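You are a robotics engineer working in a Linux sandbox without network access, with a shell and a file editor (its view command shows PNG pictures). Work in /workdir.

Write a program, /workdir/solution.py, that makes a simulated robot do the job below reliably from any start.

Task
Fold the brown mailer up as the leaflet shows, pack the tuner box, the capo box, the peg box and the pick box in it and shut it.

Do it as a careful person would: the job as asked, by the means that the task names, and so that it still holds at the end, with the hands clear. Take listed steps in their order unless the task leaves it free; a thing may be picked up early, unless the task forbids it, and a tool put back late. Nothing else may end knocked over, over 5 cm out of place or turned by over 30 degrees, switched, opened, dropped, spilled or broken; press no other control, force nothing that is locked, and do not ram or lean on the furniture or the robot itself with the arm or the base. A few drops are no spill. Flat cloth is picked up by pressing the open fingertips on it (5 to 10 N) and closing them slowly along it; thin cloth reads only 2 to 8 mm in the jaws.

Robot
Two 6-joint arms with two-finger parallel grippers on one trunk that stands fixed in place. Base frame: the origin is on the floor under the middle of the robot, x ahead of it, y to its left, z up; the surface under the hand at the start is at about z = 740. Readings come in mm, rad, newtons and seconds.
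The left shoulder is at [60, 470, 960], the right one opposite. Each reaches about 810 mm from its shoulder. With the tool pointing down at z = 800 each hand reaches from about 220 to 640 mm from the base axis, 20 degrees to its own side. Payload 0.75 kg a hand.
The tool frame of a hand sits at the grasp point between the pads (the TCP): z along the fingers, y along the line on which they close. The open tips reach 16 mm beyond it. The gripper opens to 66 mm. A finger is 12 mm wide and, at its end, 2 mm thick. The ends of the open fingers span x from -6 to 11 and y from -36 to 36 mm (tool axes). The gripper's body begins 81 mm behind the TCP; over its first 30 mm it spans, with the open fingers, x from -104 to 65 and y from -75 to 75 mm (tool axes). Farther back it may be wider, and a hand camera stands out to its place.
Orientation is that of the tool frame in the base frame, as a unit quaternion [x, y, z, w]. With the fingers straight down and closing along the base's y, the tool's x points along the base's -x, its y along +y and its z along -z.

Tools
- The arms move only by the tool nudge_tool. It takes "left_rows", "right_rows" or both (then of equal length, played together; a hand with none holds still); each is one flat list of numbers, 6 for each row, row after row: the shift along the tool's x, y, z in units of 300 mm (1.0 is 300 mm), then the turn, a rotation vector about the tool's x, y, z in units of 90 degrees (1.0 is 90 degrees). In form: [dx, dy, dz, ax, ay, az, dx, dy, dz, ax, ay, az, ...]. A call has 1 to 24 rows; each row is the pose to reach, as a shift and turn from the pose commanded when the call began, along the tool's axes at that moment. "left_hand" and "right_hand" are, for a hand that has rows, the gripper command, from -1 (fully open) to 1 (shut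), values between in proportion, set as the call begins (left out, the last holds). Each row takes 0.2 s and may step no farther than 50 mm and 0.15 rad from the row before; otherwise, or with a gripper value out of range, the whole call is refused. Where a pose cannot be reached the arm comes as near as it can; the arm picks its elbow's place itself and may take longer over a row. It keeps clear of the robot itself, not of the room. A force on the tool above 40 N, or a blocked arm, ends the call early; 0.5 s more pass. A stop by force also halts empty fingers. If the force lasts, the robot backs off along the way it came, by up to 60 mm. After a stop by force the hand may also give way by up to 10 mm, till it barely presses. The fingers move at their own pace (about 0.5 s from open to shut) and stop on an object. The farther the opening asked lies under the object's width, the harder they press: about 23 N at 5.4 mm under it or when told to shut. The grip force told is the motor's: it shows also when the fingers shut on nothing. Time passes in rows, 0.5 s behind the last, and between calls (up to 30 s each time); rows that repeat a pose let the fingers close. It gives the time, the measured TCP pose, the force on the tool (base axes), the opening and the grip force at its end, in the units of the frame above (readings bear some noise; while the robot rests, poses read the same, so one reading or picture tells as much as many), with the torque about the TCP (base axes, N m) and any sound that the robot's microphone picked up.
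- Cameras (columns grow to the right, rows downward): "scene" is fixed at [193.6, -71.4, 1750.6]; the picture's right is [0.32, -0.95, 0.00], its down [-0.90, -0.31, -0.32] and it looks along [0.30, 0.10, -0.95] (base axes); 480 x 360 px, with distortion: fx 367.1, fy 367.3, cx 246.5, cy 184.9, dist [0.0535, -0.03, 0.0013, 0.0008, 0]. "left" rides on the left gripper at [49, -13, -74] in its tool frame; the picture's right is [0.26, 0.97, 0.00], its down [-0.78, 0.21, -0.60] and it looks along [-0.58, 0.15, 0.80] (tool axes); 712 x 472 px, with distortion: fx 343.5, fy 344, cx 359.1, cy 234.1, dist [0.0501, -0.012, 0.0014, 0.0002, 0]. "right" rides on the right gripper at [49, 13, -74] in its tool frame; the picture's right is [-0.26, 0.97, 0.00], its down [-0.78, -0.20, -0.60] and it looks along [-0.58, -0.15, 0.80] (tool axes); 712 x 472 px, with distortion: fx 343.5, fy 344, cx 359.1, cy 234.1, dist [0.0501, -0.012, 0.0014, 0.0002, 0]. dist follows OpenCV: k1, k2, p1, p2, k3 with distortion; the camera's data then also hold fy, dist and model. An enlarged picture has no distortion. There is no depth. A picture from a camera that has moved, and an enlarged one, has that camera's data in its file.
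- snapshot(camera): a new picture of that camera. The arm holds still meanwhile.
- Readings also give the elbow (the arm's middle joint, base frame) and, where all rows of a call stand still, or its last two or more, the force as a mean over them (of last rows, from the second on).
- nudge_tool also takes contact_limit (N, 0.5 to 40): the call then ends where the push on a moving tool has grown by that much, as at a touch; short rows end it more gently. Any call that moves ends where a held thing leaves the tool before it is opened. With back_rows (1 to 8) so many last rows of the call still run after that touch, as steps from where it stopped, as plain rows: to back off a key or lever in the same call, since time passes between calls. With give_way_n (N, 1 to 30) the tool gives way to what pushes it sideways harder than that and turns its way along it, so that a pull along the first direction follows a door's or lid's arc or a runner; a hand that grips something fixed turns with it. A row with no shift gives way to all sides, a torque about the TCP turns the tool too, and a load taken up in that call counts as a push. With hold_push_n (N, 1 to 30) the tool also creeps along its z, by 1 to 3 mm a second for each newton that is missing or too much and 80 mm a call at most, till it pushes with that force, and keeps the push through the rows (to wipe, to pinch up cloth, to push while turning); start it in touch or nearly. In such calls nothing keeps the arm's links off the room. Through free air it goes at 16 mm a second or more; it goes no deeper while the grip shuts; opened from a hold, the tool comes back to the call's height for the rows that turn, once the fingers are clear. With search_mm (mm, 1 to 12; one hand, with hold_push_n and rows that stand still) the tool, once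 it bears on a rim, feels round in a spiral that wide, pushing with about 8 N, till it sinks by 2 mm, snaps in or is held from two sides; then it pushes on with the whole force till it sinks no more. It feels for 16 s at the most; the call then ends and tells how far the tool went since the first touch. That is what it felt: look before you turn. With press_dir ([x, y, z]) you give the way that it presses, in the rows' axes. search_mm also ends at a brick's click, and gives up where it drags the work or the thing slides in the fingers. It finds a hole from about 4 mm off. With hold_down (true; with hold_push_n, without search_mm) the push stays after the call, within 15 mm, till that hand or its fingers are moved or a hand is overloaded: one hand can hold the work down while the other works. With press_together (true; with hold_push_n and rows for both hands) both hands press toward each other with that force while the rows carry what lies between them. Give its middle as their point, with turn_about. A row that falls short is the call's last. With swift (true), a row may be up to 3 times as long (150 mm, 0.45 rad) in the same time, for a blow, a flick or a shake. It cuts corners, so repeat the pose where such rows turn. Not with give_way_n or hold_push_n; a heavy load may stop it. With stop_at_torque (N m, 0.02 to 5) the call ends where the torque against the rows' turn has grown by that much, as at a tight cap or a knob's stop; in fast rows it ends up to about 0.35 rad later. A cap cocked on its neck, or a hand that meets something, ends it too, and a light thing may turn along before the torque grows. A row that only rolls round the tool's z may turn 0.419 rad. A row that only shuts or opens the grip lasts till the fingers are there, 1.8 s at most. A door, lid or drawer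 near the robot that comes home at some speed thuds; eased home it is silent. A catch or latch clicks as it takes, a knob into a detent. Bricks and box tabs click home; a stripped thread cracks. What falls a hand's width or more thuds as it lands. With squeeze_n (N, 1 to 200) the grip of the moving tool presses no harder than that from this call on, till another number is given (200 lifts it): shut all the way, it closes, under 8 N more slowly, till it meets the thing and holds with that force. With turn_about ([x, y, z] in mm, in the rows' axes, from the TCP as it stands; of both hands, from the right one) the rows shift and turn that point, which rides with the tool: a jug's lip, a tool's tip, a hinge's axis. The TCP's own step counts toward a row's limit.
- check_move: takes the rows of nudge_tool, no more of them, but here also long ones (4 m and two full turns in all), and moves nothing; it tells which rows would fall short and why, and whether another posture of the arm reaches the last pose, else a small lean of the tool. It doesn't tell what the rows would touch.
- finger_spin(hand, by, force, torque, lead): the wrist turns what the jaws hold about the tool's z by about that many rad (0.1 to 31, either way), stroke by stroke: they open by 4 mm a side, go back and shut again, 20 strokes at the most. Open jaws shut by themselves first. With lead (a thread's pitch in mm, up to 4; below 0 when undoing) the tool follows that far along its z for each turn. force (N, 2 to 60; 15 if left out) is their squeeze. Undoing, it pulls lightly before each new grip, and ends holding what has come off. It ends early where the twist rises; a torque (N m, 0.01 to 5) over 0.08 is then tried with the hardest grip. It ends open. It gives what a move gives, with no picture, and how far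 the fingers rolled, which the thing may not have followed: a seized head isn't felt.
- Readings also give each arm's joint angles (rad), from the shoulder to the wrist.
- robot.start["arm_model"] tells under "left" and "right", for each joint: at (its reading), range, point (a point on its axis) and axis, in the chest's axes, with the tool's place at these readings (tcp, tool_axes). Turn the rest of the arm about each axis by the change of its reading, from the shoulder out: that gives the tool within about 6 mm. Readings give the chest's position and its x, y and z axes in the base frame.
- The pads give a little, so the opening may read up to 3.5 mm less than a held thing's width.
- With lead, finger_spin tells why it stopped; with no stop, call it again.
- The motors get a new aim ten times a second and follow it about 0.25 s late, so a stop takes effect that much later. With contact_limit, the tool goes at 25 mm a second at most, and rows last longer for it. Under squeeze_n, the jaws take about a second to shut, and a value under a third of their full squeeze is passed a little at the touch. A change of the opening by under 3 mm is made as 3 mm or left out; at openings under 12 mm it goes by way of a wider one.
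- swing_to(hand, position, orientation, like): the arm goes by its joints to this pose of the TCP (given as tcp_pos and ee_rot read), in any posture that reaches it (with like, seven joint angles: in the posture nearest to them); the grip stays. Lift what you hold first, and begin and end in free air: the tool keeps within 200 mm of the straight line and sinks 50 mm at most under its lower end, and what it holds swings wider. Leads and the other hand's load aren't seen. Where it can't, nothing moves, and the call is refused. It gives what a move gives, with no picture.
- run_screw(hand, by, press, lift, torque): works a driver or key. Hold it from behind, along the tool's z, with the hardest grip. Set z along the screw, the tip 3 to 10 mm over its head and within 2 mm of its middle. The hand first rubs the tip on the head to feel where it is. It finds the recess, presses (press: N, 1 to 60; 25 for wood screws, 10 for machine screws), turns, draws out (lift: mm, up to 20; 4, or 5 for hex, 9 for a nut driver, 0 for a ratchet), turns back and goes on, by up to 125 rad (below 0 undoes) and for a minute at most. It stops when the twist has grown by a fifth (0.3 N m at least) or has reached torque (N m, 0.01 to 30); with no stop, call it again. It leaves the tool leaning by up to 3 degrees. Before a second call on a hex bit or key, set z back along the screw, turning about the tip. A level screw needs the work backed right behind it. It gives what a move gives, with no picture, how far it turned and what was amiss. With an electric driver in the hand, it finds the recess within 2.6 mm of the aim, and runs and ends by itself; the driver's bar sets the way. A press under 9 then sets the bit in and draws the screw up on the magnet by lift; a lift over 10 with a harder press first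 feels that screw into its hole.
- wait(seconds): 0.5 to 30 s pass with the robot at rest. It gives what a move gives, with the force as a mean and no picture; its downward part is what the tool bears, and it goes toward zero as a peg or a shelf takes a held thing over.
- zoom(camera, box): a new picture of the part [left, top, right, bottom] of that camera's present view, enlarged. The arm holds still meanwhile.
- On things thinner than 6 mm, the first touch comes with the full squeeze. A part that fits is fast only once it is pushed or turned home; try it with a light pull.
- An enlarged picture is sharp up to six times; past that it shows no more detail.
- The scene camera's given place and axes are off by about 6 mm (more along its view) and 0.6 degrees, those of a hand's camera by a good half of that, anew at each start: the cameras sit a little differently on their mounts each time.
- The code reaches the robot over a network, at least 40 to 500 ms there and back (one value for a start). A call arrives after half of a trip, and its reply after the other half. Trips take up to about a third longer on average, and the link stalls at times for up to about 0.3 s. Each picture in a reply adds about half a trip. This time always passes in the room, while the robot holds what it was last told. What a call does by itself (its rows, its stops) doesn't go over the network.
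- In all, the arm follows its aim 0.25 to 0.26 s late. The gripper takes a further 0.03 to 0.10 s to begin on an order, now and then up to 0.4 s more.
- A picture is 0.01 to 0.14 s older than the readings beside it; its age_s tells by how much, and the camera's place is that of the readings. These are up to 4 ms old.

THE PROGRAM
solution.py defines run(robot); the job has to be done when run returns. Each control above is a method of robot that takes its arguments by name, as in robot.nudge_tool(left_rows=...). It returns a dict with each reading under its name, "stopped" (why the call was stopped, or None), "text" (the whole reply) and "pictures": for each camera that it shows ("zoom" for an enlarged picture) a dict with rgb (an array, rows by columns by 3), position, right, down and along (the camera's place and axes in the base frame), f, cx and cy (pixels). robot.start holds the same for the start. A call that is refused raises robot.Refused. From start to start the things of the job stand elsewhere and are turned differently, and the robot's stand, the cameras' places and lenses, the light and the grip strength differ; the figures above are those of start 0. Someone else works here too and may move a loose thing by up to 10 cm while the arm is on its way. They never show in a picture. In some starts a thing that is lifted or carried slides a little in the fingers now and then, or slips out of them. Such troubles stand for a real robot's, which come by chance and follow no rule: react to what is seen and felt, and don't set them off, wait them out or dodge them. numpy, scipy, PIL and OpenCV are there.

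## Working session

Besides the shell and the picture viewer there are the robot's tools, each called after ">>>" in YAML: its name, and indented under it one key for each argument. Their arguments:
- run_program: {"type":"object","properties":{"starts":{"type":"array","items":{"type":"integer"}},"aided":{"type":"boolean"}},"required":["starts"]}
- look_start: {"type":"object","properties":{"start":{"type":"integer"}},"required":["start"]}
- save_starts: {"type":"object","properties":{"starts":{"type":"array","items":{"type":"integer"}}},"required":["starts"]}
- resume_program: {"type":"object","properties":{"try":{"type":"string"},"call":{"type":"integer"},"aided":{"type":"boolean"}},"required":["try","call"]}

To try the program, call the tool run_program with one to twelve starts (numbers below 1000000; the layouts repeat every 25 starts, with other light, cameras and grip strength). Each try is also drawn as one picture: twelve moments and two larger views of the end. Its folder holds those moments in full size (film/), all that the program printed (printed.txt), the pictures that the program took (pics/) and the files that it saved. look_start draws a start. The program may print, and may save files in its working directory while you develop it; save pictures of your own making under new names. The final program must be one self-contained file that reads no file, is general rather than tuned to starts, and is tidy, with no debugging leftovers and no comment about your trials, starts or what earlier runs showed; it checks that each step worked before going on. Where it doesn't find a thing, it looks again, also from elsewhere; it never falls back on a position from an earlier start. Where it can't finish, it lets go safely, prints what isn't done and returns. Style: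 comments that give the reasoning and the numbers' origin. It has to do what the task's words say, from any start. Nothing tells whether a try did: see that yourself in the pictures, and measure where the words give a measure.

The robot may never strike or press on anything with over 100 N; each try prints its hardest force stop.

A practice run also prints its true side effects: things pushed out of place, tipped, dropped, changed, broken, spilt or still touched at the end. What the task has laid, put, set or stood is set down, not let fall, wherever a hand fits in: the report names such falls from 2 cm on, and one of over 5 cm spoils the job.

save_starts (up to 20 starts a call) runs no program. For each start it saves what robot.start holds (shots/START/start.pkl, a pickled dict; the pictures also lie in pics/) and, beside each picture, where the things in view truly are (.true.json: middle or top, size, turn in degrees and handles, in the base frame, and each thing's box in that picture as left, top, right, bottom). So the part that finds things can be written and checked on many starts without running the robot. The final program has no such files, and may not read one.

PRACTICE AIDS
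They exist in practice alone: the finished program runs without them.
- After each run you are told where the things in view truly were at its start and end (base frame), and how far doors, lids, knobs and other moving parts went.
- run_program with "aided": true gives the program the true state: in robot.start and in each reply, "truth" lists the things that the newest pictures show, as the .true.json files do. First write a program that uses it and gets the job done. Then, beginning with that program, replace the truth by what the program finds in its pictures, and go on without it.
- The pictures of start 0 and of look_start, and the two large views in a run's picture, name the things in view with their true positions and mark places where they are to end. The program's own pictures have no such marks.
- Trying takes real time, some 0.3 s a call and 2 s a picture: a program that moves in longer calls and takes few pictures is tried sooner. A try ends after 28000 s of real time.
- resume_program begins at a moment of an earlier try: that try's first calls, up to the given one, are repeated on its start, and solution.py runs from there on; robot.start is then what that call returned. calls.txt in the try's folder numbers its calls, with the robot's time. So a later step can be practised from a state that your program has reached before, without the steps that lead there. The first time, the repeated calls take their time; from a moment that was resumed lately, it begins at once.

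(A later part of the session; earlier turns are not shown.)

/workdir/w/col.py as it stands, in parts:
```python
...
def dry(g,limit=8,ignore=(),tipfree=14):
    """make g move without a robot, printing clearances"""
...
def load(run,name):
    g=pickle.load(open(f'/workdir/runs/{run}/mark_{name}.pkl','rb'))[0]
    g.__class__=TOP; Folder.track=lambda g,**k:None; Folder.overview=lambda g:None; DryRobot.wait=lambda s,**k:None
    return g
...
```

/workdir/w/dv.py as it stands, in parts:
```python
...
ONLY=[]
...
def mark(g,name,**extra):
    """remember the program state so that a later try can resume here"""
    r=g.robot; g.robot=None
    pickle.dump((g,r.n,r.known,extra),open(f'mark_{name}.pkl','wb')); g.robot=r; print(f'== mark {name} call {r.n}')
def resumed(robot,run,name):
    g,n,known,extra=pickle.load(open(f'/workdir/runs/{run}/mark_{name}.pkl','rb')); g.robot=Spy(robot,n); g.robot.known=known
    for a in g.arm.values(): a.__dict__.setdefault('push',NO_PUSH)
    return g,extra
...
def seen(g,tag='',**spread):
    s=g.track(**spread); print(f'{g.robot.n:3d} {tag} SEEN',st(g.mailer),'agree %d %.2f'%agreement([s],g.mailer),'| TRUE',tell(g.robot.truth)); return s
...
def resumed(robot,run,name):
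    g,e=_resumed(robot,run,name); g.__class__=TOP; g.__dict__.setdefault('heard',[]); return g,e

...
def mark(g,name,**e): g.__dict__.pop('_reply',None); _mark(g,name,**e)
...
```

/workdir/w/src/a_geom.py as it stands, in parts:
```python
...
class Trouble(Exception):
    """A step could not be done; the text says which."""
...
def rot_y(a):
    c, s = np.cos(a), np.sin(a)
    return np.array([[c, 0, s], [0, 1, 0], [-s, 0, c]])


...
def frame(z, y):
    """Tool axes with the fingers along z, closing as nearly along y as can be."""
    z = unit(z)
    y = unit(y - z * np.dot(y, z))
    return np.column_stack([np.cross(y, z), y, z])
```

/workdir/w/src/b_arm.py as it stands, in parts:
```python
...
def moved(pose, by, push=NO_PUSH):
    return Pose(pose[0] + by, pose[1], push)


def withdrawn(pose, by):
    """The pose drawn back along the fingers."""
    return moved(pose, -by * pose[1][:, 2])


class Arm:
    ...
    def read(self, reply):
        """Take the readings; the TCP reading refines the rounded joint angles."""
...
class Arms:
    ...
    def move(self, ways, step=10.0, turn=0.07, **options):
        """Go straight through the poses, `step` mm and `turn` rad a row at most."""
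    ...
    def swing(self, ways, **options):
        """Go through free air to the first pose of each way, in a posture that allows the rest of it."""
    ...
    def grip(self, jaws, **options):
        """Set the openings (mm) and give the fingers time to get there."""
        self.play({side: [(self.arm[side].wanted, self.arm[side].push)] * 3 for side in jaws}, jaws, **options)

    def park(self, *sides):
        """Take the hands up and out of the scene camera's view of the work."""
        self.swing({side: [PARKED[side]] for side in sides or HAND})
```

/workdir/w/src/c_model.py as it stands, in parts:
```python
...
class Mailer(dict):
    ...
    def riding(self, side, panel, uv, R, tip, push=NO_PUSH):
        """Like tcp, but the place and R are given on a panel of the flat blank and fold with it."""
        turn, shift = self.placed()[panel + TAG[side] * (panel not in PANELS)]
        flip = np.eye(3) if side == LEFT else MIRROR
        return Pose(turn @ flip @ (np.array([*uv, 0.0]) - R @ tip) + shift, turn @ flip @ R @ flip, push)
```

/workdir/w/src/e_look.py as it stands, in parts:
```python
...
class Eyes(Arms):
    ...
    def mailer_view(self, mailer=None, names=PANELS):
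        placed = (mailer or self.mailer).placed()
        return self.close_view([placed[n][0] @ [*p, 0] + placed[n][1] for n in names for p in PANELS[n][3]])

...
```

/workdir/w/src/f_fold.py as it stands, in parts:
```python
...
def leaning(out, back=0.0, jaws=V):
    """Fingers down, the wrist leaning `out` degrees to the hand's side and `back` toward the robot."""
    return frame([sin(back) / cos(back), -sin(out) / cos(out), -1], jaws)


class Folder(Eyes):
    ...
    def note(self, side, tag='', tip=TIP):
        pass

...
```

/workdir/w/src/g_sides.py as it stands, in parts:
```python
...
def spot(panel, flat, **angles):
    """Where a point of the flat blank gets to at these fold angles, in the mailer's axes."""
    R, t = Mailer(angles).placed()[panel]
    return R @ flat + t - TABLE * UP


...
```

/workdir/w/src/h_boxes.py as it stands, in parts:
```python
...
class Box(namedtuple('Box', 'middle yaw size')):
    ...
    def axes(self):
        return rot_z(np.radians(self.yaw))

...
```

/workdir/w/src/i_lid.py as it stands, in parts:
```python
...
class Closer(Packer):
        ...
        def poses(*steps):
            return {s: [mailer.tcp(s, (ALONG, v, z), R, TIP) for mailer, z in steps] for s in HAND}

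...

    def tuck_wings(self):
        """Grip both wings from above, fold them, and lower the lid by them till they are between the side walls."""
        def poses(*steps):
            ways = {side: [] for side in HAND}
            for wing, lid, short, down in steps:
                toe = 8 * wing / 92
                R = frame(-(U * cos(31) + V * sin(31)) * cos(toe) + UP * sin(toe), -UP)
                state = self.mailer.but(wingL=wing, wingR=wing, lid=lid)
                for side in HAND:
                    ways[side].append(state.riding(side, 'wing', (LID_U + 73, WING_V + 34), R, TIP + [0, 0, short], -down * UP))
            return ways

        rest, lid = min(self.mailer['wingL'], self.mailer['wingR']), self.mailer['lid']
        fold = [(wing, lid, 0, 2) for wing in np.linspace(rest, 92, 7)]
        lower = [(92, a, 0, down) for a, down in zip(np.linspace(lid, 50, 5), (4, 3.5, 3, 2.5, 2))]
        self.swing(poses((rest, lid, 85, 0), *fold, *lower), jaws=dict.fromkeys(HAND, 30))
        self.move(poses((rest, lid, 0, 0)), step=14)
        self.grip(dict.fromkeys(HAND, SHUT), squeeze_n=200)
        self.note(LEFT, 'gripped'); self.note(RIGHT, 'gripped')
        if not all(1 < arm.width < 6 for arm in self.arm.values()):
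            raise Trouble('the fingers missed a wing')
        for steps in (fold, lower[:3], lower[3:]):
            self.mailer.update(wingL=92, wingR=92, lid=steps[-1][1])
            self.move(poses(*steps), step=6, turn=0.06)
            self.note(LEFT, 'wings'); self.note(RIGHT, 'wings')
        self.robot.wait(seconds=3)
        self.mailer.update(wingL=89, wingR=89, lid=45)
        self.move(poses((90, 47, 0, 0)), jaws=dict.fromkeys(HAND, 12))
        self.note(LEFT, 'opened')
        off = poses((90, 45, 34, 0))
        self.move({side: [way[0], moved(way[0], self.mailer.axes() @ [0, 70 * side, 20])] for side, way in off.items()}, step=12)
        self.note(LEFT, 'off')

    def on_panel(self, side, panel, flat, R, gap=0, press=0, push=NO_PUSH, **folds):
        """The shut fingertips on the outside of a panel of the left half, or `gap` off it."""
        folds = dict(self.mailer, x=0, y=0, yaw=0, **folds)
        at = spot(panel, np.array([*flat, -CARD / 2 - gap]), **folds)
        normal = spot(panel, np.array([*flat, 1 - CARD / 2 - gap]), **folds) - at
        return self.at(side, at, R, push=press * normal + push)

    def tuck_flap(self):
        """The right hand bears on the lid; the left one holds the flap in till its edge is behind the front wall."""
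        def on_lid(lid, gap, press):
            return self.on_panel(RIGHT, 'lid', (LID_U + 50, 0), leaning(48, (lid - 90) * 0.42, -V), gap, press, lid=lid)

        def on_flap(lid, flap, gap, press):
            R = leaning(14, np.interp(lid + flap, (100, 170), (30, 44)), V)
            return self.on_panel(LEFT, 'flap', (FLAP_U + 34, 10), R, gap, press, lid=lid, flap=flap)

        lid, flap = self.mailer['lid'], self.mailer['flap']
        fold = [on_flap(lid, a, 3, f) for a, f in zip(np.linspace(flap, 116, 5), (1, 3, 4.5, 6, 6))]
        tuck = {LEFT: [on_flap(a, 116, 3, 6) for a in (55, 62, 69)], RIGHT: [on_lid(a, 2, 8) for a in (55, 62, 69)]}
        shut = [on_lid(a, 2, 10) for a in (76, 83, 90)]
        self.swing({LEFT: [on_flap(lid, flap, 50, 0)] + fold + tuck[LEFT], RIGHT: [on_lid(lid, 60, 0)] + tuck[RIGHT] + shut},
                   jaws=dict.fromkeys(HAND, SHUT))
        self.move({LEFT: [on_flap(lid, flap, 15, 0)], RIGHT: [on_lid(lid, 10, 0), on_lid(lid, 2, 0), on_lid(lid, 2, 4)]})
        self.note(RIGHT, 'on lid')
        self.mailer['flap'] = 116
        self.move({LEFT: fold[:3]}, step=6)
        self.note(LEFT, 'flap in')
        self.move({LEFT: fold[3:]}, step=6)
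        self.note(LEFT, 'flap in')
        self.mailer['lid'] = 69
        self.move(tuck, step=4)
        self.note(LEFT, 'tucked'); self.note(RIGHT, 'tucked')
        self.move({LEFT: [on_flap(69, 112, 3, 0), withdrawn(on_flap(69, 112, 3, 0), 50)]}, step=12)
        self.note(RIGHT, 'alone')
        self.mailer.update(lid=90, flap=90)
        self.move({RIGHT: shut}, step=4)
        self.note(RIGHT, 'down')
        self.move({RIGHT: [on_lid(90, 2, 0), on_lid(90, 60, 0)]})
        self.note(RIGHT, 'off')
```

View /workdir/w/a.png

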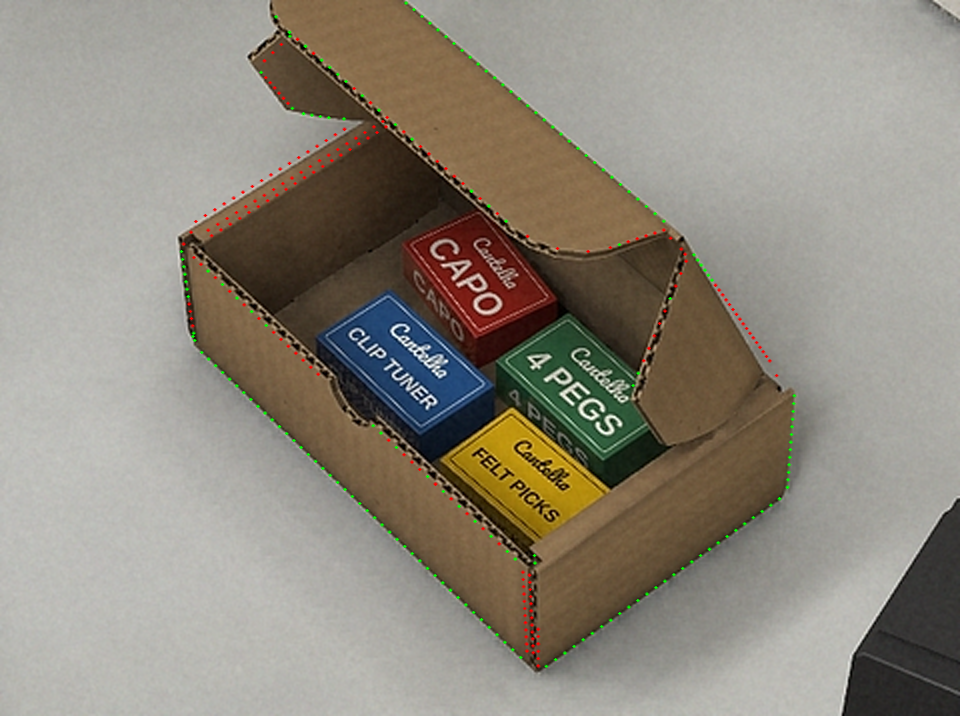

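```bash
cd /workdir/w; python - <<'E'
s=open('src/i_lid.py').read()
a=s.index('    def tuck_flap')
s=s[:a]+'''    def tuck_flap(self):
        """The right hand bears on the lid; the left one holds the flap in till its edge is behind the front wall."""
        def on_lid(lid, gap, press):
            return self.on_panel(RIGHT, 'lid', (LID_U + 70, 5), leaning(48, (lid - 90) * 0.42, -V), gap, press, lid=lid)

        def on_flap(lid, flap, gap, press):
            R = leaning(14, np.interp(lid + flap, (75, 170), (15, 46)), V)
            return self.on_panel(LEFT, 'flap', (FLAP_U + 34, 10), R, gap, press, lid=lid, flap=flap)

        lid, flap = self.mailer['lid'], self.mailer['flap']
        lower = [on_flap(lid, flap, 3, 0), on_flap(38, 56, 3, 2), on_flap(48, 66, 3, 3.5)]
        fold = [on_flap(48, a, 3, f) for a, f in ((78, 4.5), (90, 5.5), (103, 6), (116, 6))]
        tuck = {LEFT: [on_flap(a, 116, 3, 6) for a in (55, 62, 69)], RIGHT: [on_lid(a, 2, 5) for a in (55, 62, 69)]}
        shut = [on_lid(a, 2, 7) for a in (76, 83, 90)]
        self.swing({LEFT: [on_flap(lid, flap, 50, 0)] + lower + fold + tuck[LEFT], RIGHT: [on_lid(lid, 50, 0)] + tuck[RIGHT] + shut},
                   jaws=dict.fromkeys(HAND, SHUT))
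        self.mailer.update(lid=48, flap=66)
        self.move({LEFT: lower}, step=6)
        self.note(LEFT, 'lowered')
        self.move({RIGHT: [on_lid(48, 15, 0), on_lid(48, 2, 0)]}, step=8)
        self.note(RIGHT, 'on lid')
        self.mailer['flap'] = 116
        self.move({LEFT: fold[:2], RIGHT: [on_lid(48, 2, f) for f in (0.5, 1.5)]}, step=6)
        self.note(LEFT, 'flap in'); self.note(RIGHT, 'flap in')
        self.move({LEFT: fold[2:], RIGHT: [on_lid(48, 2, f) for f in (2.5, 4)]}, step=6)
        self.note(LEFT, 'flap in'); self.note(RIGHT, 'flap in')
        self.mailer['lid'] = 69
        self.move(tuck, step=4)
        self.note(LEFT, 'tucked'); self.note(RIGHT, 'tucked')
        self.mailer_view()
        self.move({LEFT: [on_flap(69, 112, 3, 0), withdrawn(on_flap(69, 112, 3, 0), 50)]}, step=12)
        self.note(RIGHT, 'alone')
        self.mailer.update(lid=90, flap=90)
        self.move({RIGHT: shut}, step=4)
        self.note(RIGHT, 'down')
        self.robot.wait(seconds=8)
        self.move({RIGHT: [on_lid(90, 2, 0), on_lid(90, 60, 0)]})
        self.note(RIGHT, 'off')
'''
open('src/i_lid.py','w').write(s)
E
cat > /workdir/solution.py <<'E'
import sys
sys.path.insert(0,'/workdir/w')
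from col import *
def run(robot):
    g,_=resumed(robot,'062_start12','tucked')
    ONLY[:]='back lid flap wingL wingR front'.split()
    g.mailer.update(lid=26,flap=47,wingL=72,wingR=72,back=89.5)
    g.tuck_flap(); g.park(); seen(g,lid=10); mark(g,'shut')
E
cat > t1.py <<'E'
from col import *
g=dry(load('062_start12','tucked'),ignore=('floor',),tipfree=12,limit=14); g.heard=[]; g.shut_width=0; Folder.mailer_view=lambda g:0
g.mailer.update(lid=26,flap=47,wingL=72,wingR=72,back=89.5)
g.tuck_flap(); g.park()
E
python t1.py
```

```text
tuck_flap:103 n=35   q4=0.03 q2=0.43
tuck_flap:106 n=19    
tuck_flap:108 n=11 Rf+/lid:1@10 Rf-/lid:6@10 Rf+/flap:8@10   
tuck_flap:111 n=4 Rf+/lid:1@2 Rf-/lid:6@2 Rf+/flap:8@2   
tuck_flap:113 n=4 Rf+/lid:1@2 Rf-/lid:6@2 Rf+/flap:8@2 Lf+/flap:13@3   
tuck_flap:116 n=12 Lf+/flap:0@6 Lf+/lid:0@6 Lf-/flap:1@6 Lf-/lid:1@6 Rf+/lid:2@11 Rf-/lid:11@11   
tuck_flap:119 n=7 Rf+/lid:2@0 Lf+/flap:5@0 Lf-/flap:6@0 Lf+/lid:10@0 Lf-/lid:10@0 Rf-/lid:11@0   
tuck_flap:122 n=9 Rf+/lid:6@8   
tuck_flap:125 n=8 Rf+/lid:6@0   
<module>:4 n=33   q4=0.04 
```

>>> resume_program:
  try: "062_start12"
  call: 457
  aided: true

```text
start 12: the program ran to its end; ended at 1357 s after 15 calls; force stops 0; side effects: none; picture: runs/063_start12/film.png
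truly, at the start (base frame, mm): brown mailer middle [364.0, 46.0, 741.0], turned -64.0 degrees; tuner box middle [396.0, 298.0, 750.0], turned -52.0 degrees; brown mailer inside top [368.0, 48.0, 743.0], turned -64.0 degrees; capo box middle [679.0, 251.0, 749.0], turned -105.0 degrees; peg box middle [641.0, -289.0, 750.0], turned -62.0 degrees; pick box middle [402.0, -353.0, 749.0], turned -76.0 degrees; brown mailer right front ear middle [339.0, -92.0, 741.0], turned to -0.0 degrees (shut 90.0, open 0.0); brown mailer right inner wall middle [444.0, -120.0, 741.0], turned to 0.0 degrees (shut 90.0, open 0.0); brown mailer right wall top middle [431.0, -92.0, 741.0], turned to 0.0 degrees (shut 90.0, open 0.0); brown mailer right outer wall middle [417.0, -64.0, 741.0], turned to -0.0 degrees (shut 90.0, open 0.0); brown mailer right back ear middle [488.0, -21.0, 741.0], turned to 0.0 degrees (shut 90.0, open 0.0); brown mailer left outer wall middle [311.0, 156.0, 741.0], turned to -0.0 degrees (shut 90.0, open 0.0); brown mailer left wall top middle [297.0, 185.0, 741.0], turned to 0.0 degrees (shut 90.0, open 0.0); brown mailer front wall middle [289.0, 10.0, 741.0], turned to 0.0 degrees (shut 90.0, open 0.0); brown mailer left back ear middle [389.0, 185.0, 741.0], turned to 0.0 degrees (shut 90.0, open 0.0); brown mailer left front ear middle [240.0, 114.0, 741.0], turned to -0.0 degrees (shut 90.0, open 0.0)
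truly, at the end (base frame, mm): brown mailer middle [374.0, 6.0, 741.0], turned -108.0 degrees; tuner box middle [368.0, 34.0, 753.0], turned -109.0 degrees; brown mailer inside top [378.0, 4.0, 743.0], turned -108.0 degrees; capo box middle [418.0, 34.0, 752.0], turned -117.0 degrees; peg box middle [392.0, -27.0, 753.0], turned -108.0 degrees; pick box middle [348.0, -31.0, 752.0], turned -105.0 degrees; brown mailer right lid wing middle [365.0, -92.0, 844.0], turned to 50.0 degrees (shut 90.0, open 0.0); brown mailer left wall top middle [402.0, 91.0, 799.0], turned to 85.2 degrees (shut 90.0, open 0.0); brown mailer left front ear middle [373.0, 101.0, 769.0], turned to 89.5 degrees (shut 90.0, open 0.0); brown mailer right wall top middle [346.0, -80.0, 799.0], turned to 86.6 degrees (shut 90.0, open 0.0); brown mailer left outer wall middle [404.0, 94.0, 770.0], turned to 89.5 degrees (shut 90.0, open 0.0); brown mailer left inner wall middle [401.0, 88.0, 771.0], turned to 94.0 degrees (shut 90.0, open 0.0); brown mailer right outer wall middle [345.0, -83.0, 770.0], turned to 89.5 degrees (shut 90.0, open 0.0); brown mailer tuck flap middle [371.0, 7.0, 912.0], turned to 39.3 degrees (shut 90.0, open 0.0); brown mailer right inner wall middle [347.0, -76.0, 771.0], turned to 92.7 degrees (shut 90.0, open 0.0); brown mailer lid middle [409.0, -6.0, 849.0], turned to 20.2 degrees (shut 90.0, open 0.0)
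truly, parts that move: brown mailer right front ear turns from 90 (shut) to 0 (open) degrees: -0 at the start, -0 to 89.5 on the way, 89.5 at the end; brown mailer right inner wall turns from 90 (shut) to 0 (open) degrees: 0 at the start, 0 to 96.3 on the way, 92.7 at the end; brown mailer right wall top turns from 90 (shut) to 0 (open) degrees: 0 at the start, 0 to 86.6 on the way, 86.6 at the end; brown mailer right outer wall turns from 90 (shut) to 0 (open) degrees: -0 at the start, -0 to 89.6 on the way, 89.5 at the end; brown mailer right back ear turns from 90 (shut) to 0 (open) degrees: 0 at the start, 0 to 0 on the way, 0 at the end; brown mailer left outer wall turns from 90 (shut) to 0 (open) degrees: -0 at the start, -0 to 89.6 on the way, 89.5 at the end; brown mailer left wall top turns from 90 (shut) to 0 (open) degrees: 0 at the start, 0 to 85.2 on the way, 85.2 at the end; brown mailer front wall turns from 90 (shut) to 0 (open) degrees: 0 at the start, 0 to 89.5 on the way, 89.5 at the end
460 lowered l tip [-52.3  14.2 113.9] lag [-2.9 -4.2  6.7] F [ 0. -2.  0.] w 0.0 sq 16.5 back=91 flap=51 front=90 lid=21 wingL=71 wingR=70 @443,-4,-3
461 on lid r tip [ 14.9  -9.2 111.3] lag [-8.2  4.2 -3.1] F [ 3.  1. -1.] w 0.0 sq 16.6 back=91 flap=50 front=90 lid=21 wingL=70 wingR=69 @421,-3,-7
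462 flap in l tip [-37.9  20.5 102.9] lag [-10.7 -10.5   5.1] F [ 0. -1. -1.] w 0.0 sq 16.7 back=91 flap=42 front=90 lid=18 wingL=65 wingR=64 @406,0,-11
462 flap in r tip [  4.5  -6.9 104.9] lag [2.3 1.9 3.3] F [-5. -4. -0.] w 0.0 sq 16.2 back=91 flap=42 front=90 lid=18 wingL=65 wingR=64 @406,0,-11
463 flap in l tip [-18.5  22.2 100.9] lag [-17.8 -12.2  -2.2] F [ 0. -2.  0.] w 0.0 sq 16.2 back=91 flap=41 front=90 lid=17 wingL=60 wingR=59 @395,1,-9
463 flap in r tip [-3.1 -5.  99.9] lag [9.9 0.  8.3] F [-6. -5.  0.] w 0.0 sq 16.3 back=91 flap=41 front=90 lid=17 wingL=60 wingR=59 @395,1,-9
464 tucked l tip [-25.9  19.5  71.2] lag [-18.7  -9.5  -8.2] F [-1.  0.  2.] w 0.0 sq 16.4 back=91 flap=77 front=90 lid=16 wingL=50 wingR=50 @385,1,-12
464 tucked r tip [ -4.6 -16.6  73.1] lag [-3.2 11.6 14.1] F [ 0. -4.  0.] w 0.0 sq 16.8 back=91 flap=77 front=90 lid=16 wingL=50 wingR=50 @385,1,-12
466 alone r tip [-14.2  -9.4  73.3] lag [ 6.3  4.4 13.9] F [-1. -1. -0.] w 0.0 sq 16.7 back=91 flap=51 front=90 lid=18 wingL=49 wingR=50 @374,-3,-13
467 down r tip [-15.8  -9.3  56.7] lag [1.8 4.3 5.7] F [ 2.  2. 10.] w 0.0 sq 16.2 back=90 flap=51 front=90 lid=21 wingL=49 wingR=54 @364,1,-12
469 off r tip [-14.1  -5.9 117.1] lag [0.6 0.9 3.3] F [-3. -2. -2.] w 0.0 sq 16.7 back=90 flap=51 front=90 lid=21 wingL=49 wingR=50 @364,1,-12
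472  SEEN x=443.6 y=0.7 yaw=-2.6 front=88 back=90 frontearL=89 backearL=89 frontearR=89 backearR=89 outerL=90 topL=83 innerL=97 outerR=90 topR=83 innerR=97 flap=90 lid=93 wingL=72 wingR=72 agree 349 0.05 | TRUE flap=39 wingL=49 wingR=50 @374,6,-18
== mark shut call 472
```

```bash
cd /workdir/w; python - <<'E'
s=open('src/i_lid.py').read()
a=s.index('        self.robot.wait(seconds=3)')
s=s[:a]+'''        # The lid would spring back and let the wings out, so the right hand takes it over before the left one lets go.
        self.mailer.update(wingL=89, wingR=89)
        for side in (RIGHT, LEFT):
            off = poses((90, 50, 34, 0))[side][0]
            self.move({side: poses((90, 50, 0, 0))[side], -side: poses((91, 50, 0, 2.5))[LEFT] if side == RIGHT else [self.on_lid(50, 2, 3)]},
                      jaws={side: 12})
            self.note(side, 'opened')
            self.move({side: [off, moved(off, self.mailer.axes() @ [0, 70 * side, 20])]}, step=12)
            self.note(side, 'off')
            if side == RIGHT:
                self.swing({RIGHT: [self.on_lid(a, gap) for a, gap in ((50, 55), (50, 0), (70, 0), (90, 0))]}, jaws={RIGHT: SHUT})
                self.move({RIGHT: [self.on_lid(50, 12), self.on_lid(50, 2), self.on_lid(50, 2, 2)]}, step=8)
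                self.note(RIGHT, 'on lid')

    def on_panel(self, side, panel, flat, R, gap, press, lean, **folds):
        """The shut fingertips on the outside of a panel, or `gap` off it, pressing `lean` degrees aside of straight."""
        folds = dict(self.mailer, x=0, y=0, yaw=0, **folds)
        at = spot(panel, np.array([*flat, -CARD / 2 - gap]), **folds)
        normal = spot(panel, np.array([*flat, 1 - CARD / 2 - gap]), **folds) - at
        return self.at(side, at, R, push=press * rot_y(np.radians(lean)) @ normal)

    def on_lid(self, lid, gap, press=0):
        return self.on_panel(RIGHT, 'lid', (LID_U + 70, 5), leaning(48, (lid - 90) * 0.42, -V), gap, press, (lid - 90) * 0.4, lid=lid)

    def on_flap(self, lid, flap, gap, press=0):
        R = leaning(14, np.interp(lid + flap, (75, 170), (15, 46)), V)
        return self.on_panel(LEFT, 'flap', (FLAP_U + 34, 10), R, gap, press, np.interp(flap, (60, 105), (-15, 0)), lid=lid, flap=flap)

    def tuck_flap(self):
        """The right hand bears on the lid; the left one holds the flap in till its edge is behind the front wall."""
        flap = self.mailer['flap']
        fold = [self.on_flap(50, a, 3, f) for a, f in ((flap, 0), (65, 3.5), (80, 5), (98, 6), (116, 6))]
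        tuck = {LEFT: [self.on_flap(a, 116, 3, 6) for a in (56, 62, 69)], RIGHT: [self.on_lid(a, 2, 5.5) for a in (56, 62, 69)]}
        self.swing({LEFT: [self.on_flap(50, flap, 50)] + fold + tuck[LEFT]}, jaws={LEFT: SHUT})
        self.move({LEFT: fold[:1]}, step=10)
        self.note(LEFT, 'on flap')
        self.mailer['flap'] = 116
        self.move({LEFT: fold[1:3], RIGHT: [self.on_lid(50, 2, f) for f in (1, 1)]}, step=6)
        self.note(LEFT, 'flap in'); self.note(RIGHT, 'flap in')
        self.move({LEFT: fold[3:], RIGHT: [self.on_lid(50, 2, f) for f in (2.5, 4)]}, step=6)
        self.note(LEFT, 'flap in'); self.note(RIGHT, 'flap in')
        self.mailer['lid'] = 69
        self.move(tuck, step=4)
        self.note(LEFT, 'tucked'); self.note(RIGHT, 'tucked')
        self.mailer_view()
        self.move({LEFT: [self.on_flap(69, 112, 3), withdrawn(self.on_flap(69, 112, 3), 50)]}, step=12)
        self.note(RIGHT, 'alone')
        self.mailer.update(lid=90, flap=90)
        self.move({RIGHT: [self.on_lid(a, 2, 7) for a in (76, 83, 90)]}, step=4)
        self.note(RIGHT, 'down')
        self.robot.wait(seconds=8)
        self.move({RIGHT: [self.on_lid(90, 2), self.on_lid(90, 60)]})
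        self.note(RIGHT, 'off')
'''
s=s.replace("(4, 3.5, 3, 2.5, 2)","(3.5, 2.7, 2.1, 1.7, 1.5)")
open('src/i_lid.py','w').write(s)
E
cat > /workdir/solution.py <<'E'
import sys
sys.path.insert(0,'/workdir/w')
from col import *
def run(robot):
    g,_=resumed(robot,'062_start12','flap')
    ONLY[:]='back lid flap wingL wingR front'.split()
    g.mailer.update(lid=0,flap=47,back=89.5)
    g.tuck_wings(); mark(g,'tucked')
    g.tuck_flap(); g.park(); seen(g,lid=10); mark(g,'shut')
E
cat > t1.py <<'E'
from col import *
g=dry(load('062_start12','flap'),ignore=('floor',),tipfree=12,limit=14); g.heard=[]; g.shut_width=2; Folder.mailer_view=lambda g:0
g.mailer.update(lid=0,flap=47,back=89.5)
g.ignore={'wingL','wingR'};g.tuck_wings(); g.shut_width=0;g.tuck_flap(); g.park()
E
python t1.py
```

```text
tuck_wings:64 n=16    
tuck_wings:65 n=7    
tuck_wings:66 n=3    
tuck_wings:72 n=31 Lf-/flap:5@30 Rf+/flap:5@30   
tuck_wings:72 n=9 Lf-/flap:-13@4 Rf+/flap:-13@4 Rf+/lid:-6@0 Lf-/lid:-6@0 Rf-/lid:1@0 Lf+/lid:1@0   
tuck_wings:72 n=8 Rf+/flap:-13@2 Lf-/flap:-13@2 Rf+/lid:-6@0 Lf-/lid:-6@0 Rmotor/deck:-3@7 Lmotor/deck:-3@7   
tuck_wings:78 n=1 Rmotor/deck:-3@0 Lmotor/deck:-3@0 Rf+/flap:5@0 Lf-/flap:5@0 Lf+/outerL:8@0 Lf+/innerL:8@0   
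tuck_wings:81 n=10 Rmotor/deck:-3@0 Lmotor/deck:-3@0 Lf-/flap:5@0 Lf+/outerL:8@0 Lf+/innerL:8@0 Lf-/innerL:8@0   
tuck_wings:84 n=56 Lmotor/deck:-3@0 Lf-/flap:5@0 Lf+/outerL:8@0 Lf+/innerL:8@0 Lf-/innerL:8@0 Lf+/topL:8@0  q4=0.02 
tuck_wings:85 n=9 Lmotor/deck:-3@0 Rf+/lid:-0@8 Lf-/flap:5@0 Rf-/lid:7@8 Lf+/outerL:8@0 Lf+/innerL:8@0   
tuck_wings:78 n=1 Lmotor/deck:-3@0 Rf+/lid:-0@0 Lf-/flap:5@0 Rf-/lid:7@0 Lf+/outerL:8@0 Lf+/innerL:8@0   
tuck_wings:81 n=10 Lmotor/deck:-3@2 Rf+/lid:-0@0 Rf-/lid:7@0 Rf+/flap:8@0 Lf-/flap:9@0 Lf+/outerL:11@0   
tuck_flap:107 n=16 Rf+/lid:-0@0 Rf-/lid:7@0 Rf+/flap:8@0   
tuck_flap:108 n=5 Rf+/lid:-0@0 Rf-/lid:7@0 Rf+/flap:8@0   
tuck_flap:111 n=4 Rf+/lid:-0@0 Rf-/lid:7@0 Rf+/flap:8@0   
tuck_flap:113 n=4 Rf+/lid:-0@0 Rf-/lid:7@0 Rf+/flap:8@0 Lf+/flap:12@3   
tuck_flap:116 n=10 Lf+/flap:0@4 Lf+/lid:0@4 Lf-/flap:1@4 Lf-/lid:1@4 Rf+/lid:2@9 Rf-/lid:12@9   
tuck_flap:119 n=7 Rf+/lid:2@0 Lf+/flap:5@0 Lf-/flap:6@0 Lf+/lid:10@0 Lf-/lid:10@0 Rf-/lid:12@0   
tuck_flap:122 n=9 Rf+/lid:5@8   
tuck_flap:125 n=8 Rf+/lid:5@0   
<module>:4 n=34   q4=0.04 
```

>>> resume_program:
  try: "062_start12"
  call: 445
  aided: true

```text
start 12: the program crashed; ended at 1298 s after 12 calls; force stops 0; side effects: starter box right dust is still touched; starter box left dust is still touched; picture: runs/064_start12/film.png
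truly, at the start (base frame, mm): brown mailer middle [364.0, 46.0, 741.0], turned -64.0 degrees; tuner box middle [396.0, 298.0, 750.0], turned -52.0 degrees; brown mailer inside top [368.0, 48.0, 743.0], turned -64.0 degrees; capo box middle [679.0, 251.0, 749.0], turned -105.0 degrees; peg box middle [641.0, -289.0, 750.0], turned -62.0 degrees; pick box middle [402.0, -353.0, 749.0], turned -76.0 degrees; brown mailer right front ear middle [339.0, -92.0, 741.0], turned to -0.0 degrees (shut 90.0, open 0.0); brown mailer right inner wall middle [444.0, -120.0, 741.0], turned to 0.0 degrees (shut 90.0, open 0.0); brown mailer right wall top middle [431.0, -92.0, 741.0], turned to 0.0 degrees (shut 90.0, open 0.0); brown mailer right outer wall middle [417.0, -64.0, 741.0], turned to -0.0 degrees (shut 90.0, open 0.0); brown mailer right back ear middle [488.0, -21.0, 741.0], turned to 0.0 degrees (shut 90.0, open 0.0); brown mailer left outer wall middle [311.0, 156.0, 741.0], turned to -0.0 degrees (shut 90.0, open 0.0); brown mailer left wall top middle [297.0, 185.0, 741.0], turned to 0.0 degrees (shut 90.0, open 0.0); brown mailer front wall middle [289.0, 10.0, 741.0], turned to 0.0 degrees (shut 90.0, open 0.0); brown mailer left back ear middle [389.0, 185.0, 741.0], turned to 0.0 degrees (shut 90.0, open 0.0); brown mailer left front ear middle [240.0, 114.0, 741.0], turned to -0.0 degrees (shut 90.0, open 0.0)
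truly, at the end (base frame, mm): brown mailer middle [397.0, -78.0, 782.0], turned -92.0 degrees; tuner box middle [382.0, -52.0, 790.0], turned -92.0 degrees; brown mailer inside top [401.0, -78.0, 783.0], turned -92.0 degrees; capo box middle [431.0, -37.0, 786.0], turned -100.0 degrees; peg box middle [422.0, -102.0, 797.0], turned -92.0 degrees; pick box middle [382.0, -117.0, 799.0], turned -88.0 degrees; brown mailer right lid wing middle [394.0, -149.0, 870.0], turned to 87.7 degrees (shut 90.0, open 0.0); brown mailer left lid wing middle [399.0, 15.0, 845.0], turned to 87.6 degrees (shut 90.0, open 0.0); brown mailer left wall top middle [400.0, 20.0, 825.0], turned to 82.8 degrees (shut 90.0, open 0.0); brown mailer right wall top middle [395.0, -159.0, 852.0], turned to 83.0 degrees (shut 90.0, open 0.0); brown mailer right front ear middle [363.0, -162.0, 822.0], turned to 89.5 degrees (shut 90.0, open 0.0); brown mailer left inner wall middle [400.0, 12.0, 799.0], turned to 96.9 degrees (shut 90.0, open 0.0); brown mailer left outer wall middle [400.0, 19.0, 797.0], turned to 89.5 degrees (shut 90.0, open 0.0); brown mailer right inner wall middle [395.0, -159.0, 824.0], turned to 96.2 degrees (shut 90.0, open 0.0); brown mailer right outer wall middle [395.0, -166.0, 824.0], turned to 89.5 degrees (shut 90.0, open 0.0); brown mailer tuck flap middle [345.0, -58.0, 905.0], turned to 45.9 degrees (shut 90.0, open 0.0)
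truly, parts that move: brown mailer right front ear turns from 90 (shut) to 0 (open) degrees: -0 at the start, -0 to 89.5 on the way, 89.5 at the end; brown mailer right inner wall turns from 90 (shut) to 0 (open) degrees: 0 at the start, 0 to 96.4 on the way, 96.2 at the end; brown mailer right wall top turns from 90 (shut) to 0 (open) degrees: 0 at the start, 0 to 83 on the way, 83 at the end; brown mailer right outer wall turns from 90 (shut) to 0 (open) degrees: -0 at the start, -0 to 89.6 on the way, 89.5 at the end; brown mailer right back ear turns from 90 (shut) to 0 (open) degrees: 0 at the start, 0 to 0 on the way, 0 at the end; brown mailer left outer wall turns from 90 (shut) to 0 (open) degrees: -0 at the start, -0 to 89.6 on the way, 89.5 at the end; brown mailer left wall top turns from 90 (shut) to 0 (open) degrees: 0 at the start, 0 to 82.8 on the way, 82.8 at the end; brown mailer front wall turns from 90 (shut) to 0 (open) degrees: 0 at the start, 0 to 89.4 on the way, 89.4 at the end
.  131.9] lag [-0.3 -1.9 -0.6] F [-1.  0.  0.] w 2.0 sq 20.6 flap=48 @443,-5,-1
448 gripped r tip [  56.6 -115.6  132.1] lag [ 0.1 -0.5 -0.8] F [-4. -3.  0.] w 2.0 sq 20.9 flap=48 @443,-5,-1
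450 wings l tip [ 20.9  79.2 132.2] lag [ 1.7  1.7 -0.6] F [-1.  2.  3.] w 2.9 sq 21.0 flap=48 wingL=89 wingR=88 @444,-5,-2 z742 tilt1
450 wings r tip [ 23.4 -82.8 132.3] lag [-0.8  1.9 -0.7] F [2. 4. 4.] w 2.9 sq 21.2 flap=48 wingL=89 wingR=88 @444,-5,-2 z742 tilt1
451 wings l tip [ -7.9  80.3 106.2] lag [2.7 0.6 4.4] F [-0. -2.  2.] w 2.9 sq 20.4 flap=48 wingL=89 wingR=89 @447,-4,-2
451 wings r tip [ -6.6 -80.9 108.8] lag [1.5 0.  1.9] F [0. 0. 0.] w 3.1 sq 21.4 flap=48 wingL=89 wingR=89 @447,-4,-2
452 wings l tip [-23.3  82.6  74. ] lag [ 1.7 -1.7  5.9] F [-1. -0. -0.] w 2.9 sq 21.0 flap=48 wingL=88 wingR=88 @446,-3,-1
452 wings r tip [-21.8 -80.9  78. ] lag [ 0.2 -0.   1.9] F [1. 3. 1.] w 2.9 sq 20.8 flap=48 wingL=88 wingR=88 @446,-3,-1
453 opened r tip [-22.  -82.   77.1] lag [ 0.4 -0.1  2.7] F [ 0.  2. -3.] w 12.0 sq 0.2 flap=47 wingL=90 wingR=88 @438,-5,-7
454 off r tip [ -76.5 -122.4  107. ] lag [ 21.7 -34.4  -1.6] F [ 2. 17. -6.] w 16.2 sq 8.6 flap=47 wingL=87 wingR=88 @398,-54,-10 z756 tilt5
  !! call 455 STOP stopped in row 5 (right hand): the arm was blocked; the commanded pose is now the measured one
Traceback (most recent call last):
  File "solution.py", line 8, in run
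    g.tuck_wings(); mark(g,'tucked')
    ~~~~~~~~~~~~^^
  File "/workdir/w/src/i_lid.py", line 84, in tuck_wings
    self.swing({RIGHT: [self.on_lid(a, gap) for a, gap in ((50, 55), (50, 0), (70, 0), (90, 0))]}, jaws={RIGHT: SHUT})
    ~~~~~~~~~~^^^^^^^^^^^^^^^^^^^^^^^^^^^^^^^^^^^^^^^^^^^^^^^^^^^^^^^^^^^^^^^^^^^^^^^^^^^^^^^^^^^^^^^^^^^^^^^^^^^^^^^^
  File "/workdir/w/src/b_arm.py", line 294, in swing
    self.play({side: [(q, NO_PUSH) for q in interp1d(rows, line, axis=0)(at)] for side, line in lines.items()}, **options)
    ~~~~~~~~~^^^^^^^^^^^^^^^^^^^^^^^^^^^^^^^^^^^^^^^^^^^^^^^^^^^^^^^^^^^^^^^^^^^^^^^^^^^^^^^^^^^^^^^^^^^^^^^^^^^^^^^^^^^^^
  File "/workdir/w/src/b_arm.py", line 260, in play
    raise Trouble('the move was stopped: ' + stopped)
a_geom.Trouble: the move was stopped: stopped in row 5 (right hand): the arm was blocked; the commanded pose is now the measured one
```

```bash
cd /workdir/w; python - <<'E'
s=open('src/i_lid.py').read()
a=s.index('    def tuck_wings'); b=s.index('    def on_panel')
s=s[:a]+'''    def on_wing(self, side, wing, lid, down=0, short=0, toe=8):
        """The jaws astride a wing from above, toed in to keep the two hands apart."""
        toe *= wing / 92
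        R = frame(-(U * cos(30) + V * sin(30)) * cos(toe) + UP * sin(toe), -UP)
        state = self.mailer.but(wingL=wing, wingR=wing, lid=lid)
        return state.riding(side, 'wing', (LID_U + 73, WING_V + 34), R, TIP + [0, 0, short], -down * UP)

    def leave_wing(self, side):
        off = self.on_wing(side, 90, 48, short=48)
        self.move({side: [off, moved(off, self.mailer.axes() @ [0, 70 * side, 20])]}, step=12)
        self.note(side, 'off')

    def tuck_wings(self):
        """Grip both wings, fold them, and lower the lid by them till they are between the side walls."""
        def both(*steps):
            return {side: [self.on_wing(side, *step) for step in steps] for side in HAND}

        rest, lid = min(self.mailer['wingL'], self.mailer['wingR']), self.mailer['lid']
        fold = [(wing, lid, 2) for wing in np.linspace(rest, 93, 7)]
        lower = [(93, a, down) for a, down in zip(np.linspace(lid, 49, 5), (3.5, 2.5, 1.7, 1.2, 1))]
        self.swing(both((rest, lid, 0, 85), *fold, *lower), jaws=dict.fromkeys(HAND, 30))
        self.move(both((rest, lid)), step=14)
        self.grip(dict.fromkeys(HAND, SHUT), squeeze_n=200)
        self.note(LEFT, 'gripped'); self.note(RIGHT, 'gripped')
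        if not all(1 < arm.width < 6 for arm in self.arm.values()):
            raise Trouble('the fingers missed a wing')
        for steps in (fold, lower):
            self.mailer.update(wingL=92, wingR=92, lid=steps[-1][1])
            self.move(both(*steps), step=6, turn=0.06)
            self.note(LEFT, 'wings'); self.note(RIGHT, 'wings')
        # The lid would spring back and let the wings out, so the right hand takes it over before the left one lets go.
        self.mailer.update(wingL=89, wingR=89)
        self.move({LEFT: [self.on_wing(LEFT, 89, 49, 1.5, toe=2)], RIGHT: [self.on_wing(RIGHT, 89, 49)]}, jaws={RIGHT: 12})
        self.note(LEFT, 'opened'); self.note(RIGHT, 'opened')
        self.leave_wing(RIGHT)
        self.swing({RIGHT: [self.on_lid(a, gap) for a, gap in ((50, 55), (50, 0), (70, 0), (90, 0))]}, jaws={RIGHT: SHUT})
        self.move({RIGHT: [self.on_lid(50, 12), self.on_lid(50, 2), self.on_lid(50, 2, 1.5)]}, step=8)
        self.note(RIGHT, 'on lid')
        self.move({LEFT: [self.on_wing(LEFT, 89, 49, toe=2)], RIGHT: [self.on_lid(50, 2, 3)]}, jaws={LEFT: 12})
        self.note(LEFT, 'opened'); self.note(RIGHT, 'opened')
        self.leave_wing(LEFT)

'''+s[b:]
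open('src/i_lid.py','w').write(s)
E
python t1.py
```

```text
tuck_wings:69 n=16    
tuck_wings:70 n=7    
tuck_wings:71 n=3    
tuck_wings:77 n=31 Rf+/flap:3@30 Lf-/flap:3@30   
tuck_wings:77 n=17 Rf+/flap:-13@10 Lf-/flap:-13@12 Rf+/lid:-7@6 Lf-/lid:-7@6 Lf+/lid:-0@6 Rf-/lid:-0@6   
tuck_wings:81 n=2 Lf-/flap:3@0 Rf+/flap:4@0 Rmotor/deck:5@0 Lmotor/deck:5@0 Rf+/innerR:10@0 Rf+/topR:10@0   
leave_wing:58 n=11 Lf-/flap:3@0 Lmotor/deck:5@0 Rmotor/deck:7@0 Rf+/flap:8@0 Lf+/innerL:10@0 Lf-/innerL:10@0   
tuck_wings:84 n=55 Lf-/flap:3@0 Lmotor/deck:5@0 Lf+/innerL:10@0 Lf-/innerL:10@0 Lf+/topL:10@0 Lf-/topL:10@0  q4=0.02 
tuck_wings:85 n=9 Rf+/lid:-1@8 Lf-/flap:3@0 Lmotor/deck:5@0 Rf-/lid:6@8 Rf+/flap:6@8 Lf+/innerL:10@0   
tuck_wings:87 n=1 Rf+/lid:-1@0 Lf-/flap:3@0 Lmotor/deck:5@0 Rf-/lid:6@0 Rf+/flap:6@0 Lf+/innerL:10@0   
leave_wing:58 n=11 Rf+/lid:-1@0 Rf-/lid:6@0 Rf+/flap:6@0 Lf-/flap:7@0 Lmotor/deck:7@0   
tuck_flap:110 n=15 Rf+/lid:-1@0 Rf-/lid:6@0 Rf+/flap:6@0   
tuck_flap:111 n=5 Rf+/lid:-1@0 Rf-/lid:6@0 Rf+/flap:6@0   
tuck_flap:114 n=4 Rf+/lid:-1@0 Rf-/lid:6@0 Rf+/flap:6@0   
tuck_flap:116 n=4 Rf+/lid:-1@0 Rf-/lid:6@0 Rf+/flap:6@0 Lf+/flap:12@3   
tuck_flap:119 n=10 Lf+/flap:0@4 Lf+/lid:0@4 Lf-/flap:1@4 Lf-/lid:1@4 Rf+/lid:2@9 Rf-/lid:12@9   
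tuck_flap:122 n=7 Rf+/lid:2@0 Lf+/flap:5@0 Lf-/flap:6@0 Lf+/lid:10@0 Lf-/lid:10@0 Rf-/lid:12@0   
tuck_flap:125 n=9 Rf+/lid:5@8   
tuck_flap:128 n=8 Rf+/lid:5@0   
<module>:4 n=34   q4=0.04 
```

>>> resume_program:
  try: "062_start12"
  call: 445
  aided: true

```text
start 12: the program ran to its end; ended at 1357 s after 27 calls; force stops 0; side effects: none; picture: runs/065_start12/film.png
truly, at the start (base frame, mm): brown mailer middle [364.0, 46.0, 741.0], turned -64.0 degrees; tuner box middle [396.0, 298.0, 750.0], turned -52.0 degrees; brown mailer inside top [368.0, 48.0, 743.0], turned -64.0 degrees; capo box middle [679.0, 251.0, 749.0], turned -105.0 degrees; peg box middle [641.0, -289.0, 750.0], turned -62.0 degrees; pick box middle [402.0, -353.0, 749.0], turned -76.0 degrees; brown mailer right front ear middle [339.0, -92.0, 741.0], turned to -0.0 degrees (shut 90.0, open 0.0); brown mailer right inner wall middle [444.0, -120.0, 741.0], turned to 0.0 degrees (shut 90.0, open 0.0); brown mailer right wall top middle [431.0, -92.0, 741.0], turned to 0.0 degrees (shut 90.0, open 0.0); brown mailer right outer wall middle [417.0, -64.0, 741.0], turned to -0.0 degrees (shut 90.0, open 0.0); brown mailer right back ear middle [488.0, -21.0, 741.0], turned to 0.0 degrees (shut 90.0, open 0.0); brown mailer left outer wall middle [311.0, 156.0, 741.0], turned to -0.0 degrees (shut 90.0, open 0.0); brown mailer left wall top middle [297.0, 185.0, 741.0], turned to 0.0 degrees (shut 90.0, open 0.0); brown mailer front wall middle [289.0, 10.0, 741.0], turned to 0.0 degrees (shut 90.0, open 0.0); brown mailer left back ear middle [389.0, 185.0, 741.0], turned to 0.0 degrees (shut 90.0, open 0.0); brown mailer left front ear middle [240.0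, 114.0, 741.0], turned to -0.0 degrees (shut 90.0, open 0.0)
truly, at the end (base frame, mm): brown mailer middle [466.0, -12.0, 741.0], turned -115.0 degrees; pick box middle [433.0, -49.0, 752.0], turned -111.0 degrees; brown mailer right wall top middle [428.0, -94.0, 799.0], turned to 83.0 degrees (shut 90.0, open 0.0); brown mailer right lid wing middle [427.0, -85.0, 797.0], turned to 88.3 degrees (shut 90.0, open 0.0); brown mailer right outer wall middle [427.0, -97.0, 770.0], turned to 89.5 degrees (shut 90.0, open 0.0); brown mailer right inner wall middle [430.0, -90.0, 771.0], turned to 96.2 degrees (shut 90.0, open 0.0); brown mailer tuck flap middle [402.0, 18.0, 825.0], turned to 39.3 degrees (shut 90.0, open 0.0); brown mailer left wall top middle [505.0, 70.0, 799.0], turned to 82.9 degrees (shut 90.0, open 0.0); brown mailer left lid wing middle [497.0, 65.0, 797.0], turned to 88.3 degrees (shut 90.0, open 0.0); brown mailer left outer wall middle [506.0, 73.0, 770.0], turned to 89.6 degrees (shut 90.0, open 0.0); brown mailer left inner wall middle [503.0, 66.0, 771.0], turned to 96.4 degrees (shut 90.0, open 0.0)
truly, parts that move: brown mailer right front ear turns from 90 (shut) to 0 (open) degrees: -0 at the start, -0 to 89.5 on the way, 89.5 at the end; brown mailer right inner wall turns from 90 (shut) to 0 (open) degrees: 0 at the start, 0 to 96.4 on the way, 96.2 at the end; brown mailer right wall top turns from 90 (shut) to 0 (open) degrees: 0 at the start, 0 to 83 on the way, 83 at the end; brown mailer right outer wall turns from 90 (shut) to 0 (open) degrees: -0 at the start, -0 to 89.6 on the way, 89.5 at the end; brown mailer right back ear turns from 90 (shut) to 0 (open) degrees: 0 at the start, 0 to 0 on the way, 0 at the end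; brown mailer left outer wall turns from 90 (shut) to 0 (open) degrees: -0 at the start, -0 to 89.6 on the way, 89.6 at the end; brown mailer left wall top turns from 90 (shut) to 0 (open) degrees: 0 at the start, 0 to 82.9 on the way, 82.9 at the end; brown mailer front wall turns from 90 (shut) to 0 (open) degrees: 0 at the start, 0 to 90.8 on the way, 90.8 at the end
59.3  112.2] lag [0.4 0.6 0.6] F [ 0. -1. -1.] w 12.2 sq 0.0 flap=47 front=90 lid=47 wingL=89 wingR=88 @438,-5,-4
457 on lid r tip [  7.   -7.1 103.1] lag [-1.9  2.1  3.3] F [ 3.  2. -0.] w 0.0 sq 15.9 back=91 flap=47 front=90 lid=47 wingL=89 wingR=88 @439,-5,-4
458 opened l tip [-21.5  83.4  80.2] lag [ 0.3 -0.7  1. ] F [-1.  2.  0.] w 12.0 sq 0.1 back=91 flap=47 front=90 lid=37 wingL=86 wingR=86 @419,-4,-6
458 opened r tip [  2.4  -7.1 100.9] lag [2.7 2.1 5.6] F [-3. -1.  1.] w 0.0 sq 15.5 back=91 flap=47 front=90 lid=37 wingL=86 wingR=86 @419,-4,-6
459 off l tip [-65.6 158.9 112.7] lag [-1.6 -0.3  0.1] F [1. 1. 1.] w 12.0 sq 0.0 back=91 flap=47 front=90 lid=37 wingL=86 wingR=86 @419,-4,-6
== mark tucked call 459
461 on flap l tip [-59.1   8.3 131.9] lag [ 0.1  1.7 -4. ] F [-1.  2.  2.] w 0.0 sq 16.7 back=91 flap=74 front=90 lid=40 wingL=87 wingR=87 @421,-5,-6
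462 flap in l tip [-44.   17.7 107.4] lag [-9.9 -7.7  1.7] F [-1. -1.  3.] w 0.0 sq 15.9 back=91 flap=72 front=90 lid=54 wingL=88 wingR=88 @451,-1,-11
462 flap in r tip [  3.4  -5.3 103.1] lag [1.6 0.3 3.4] F [-3. -2. -2.] w 0.0 sq 16.1 back=91 flap=72 front=90 lid=54 wingL=88 wingR=88 @451,-1,-11
463 flap in l tip [-22.9  19.3  96.6] lag [-14.7  -9.3  -1.2] F [-2. -0.  0.] w 0.0 sq 16.0 back=91 flap=73 front=90 lid=62 wingL=88 wingR=88 @468,-12,-23
463 flap in r tip [  4.6 -11.5  97.6] lag [0.4 6.5 8.8] F [ 2. -1.  1.] w 0.0 sq 16.0 back=91 flap=73 front=90 lid=62 wingL=88 wingR=88 @468,-12,-23
464 tucked l tip [-23.3  21.3  70.4] lag [-21.3 -11.3  -7.4] F [-1. -0.  0.] w 0.0 sq 16.4 back=91 flap=57 front=90 lid=81 wingL=89 wingR=89 @468,-14,-24
464 tucked r tip [-11.5 -11.9  72.6] lag [ 3.7  6.9 14.6] F [3. 1. 1.] w 0.0 sq 15.3 back=91 flap=57 front=90 lid=81 wingL=89 wingR=89 @468,-14,-24
466 alone r tip [-12.1 -11.6  72.6] lag [ 4.2  6.6 14.6] F [ 1. -1.  0.] w 0.0 sq 15.9 back=91 flap=51 front=90 lid=81 wingL=89 wingR=89 @468,-14,-24
467 down r tip [-12.6  -8.6  62.7] lag [-1.4  3.6 -0.2] F [ 2. -2. 11.] w 0.0 sq 16.4 back=91 flap=30 front=90 lid=87 wingL=89 wingR=89 @467,-14,-24
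469 off r tip [-12.8  -5.5 117.4] lag [-0.6  0.5  3. ] F [ 4.  1. -3.] w 0.0 sq 16.1 back=91 flap=39 front=91 lid=70 wingL=88 wingR=88 @466,-12,-25
472  SEEN x=444.1 y=-0.9 yaw=-3.8 front=88 back=90 frontearL=89 backearL=89 frontearR=89 backearR=89 outerL=90 topL=83 innerL=97 outerR=90 topR=83 innerR=97 flap=90 lid=93 wingL=89 wingR=89 agree 384 0.05 | TRUE flap=39 wingL=88 wingR=88 @466,-12,-25
== mark shut call 472
```

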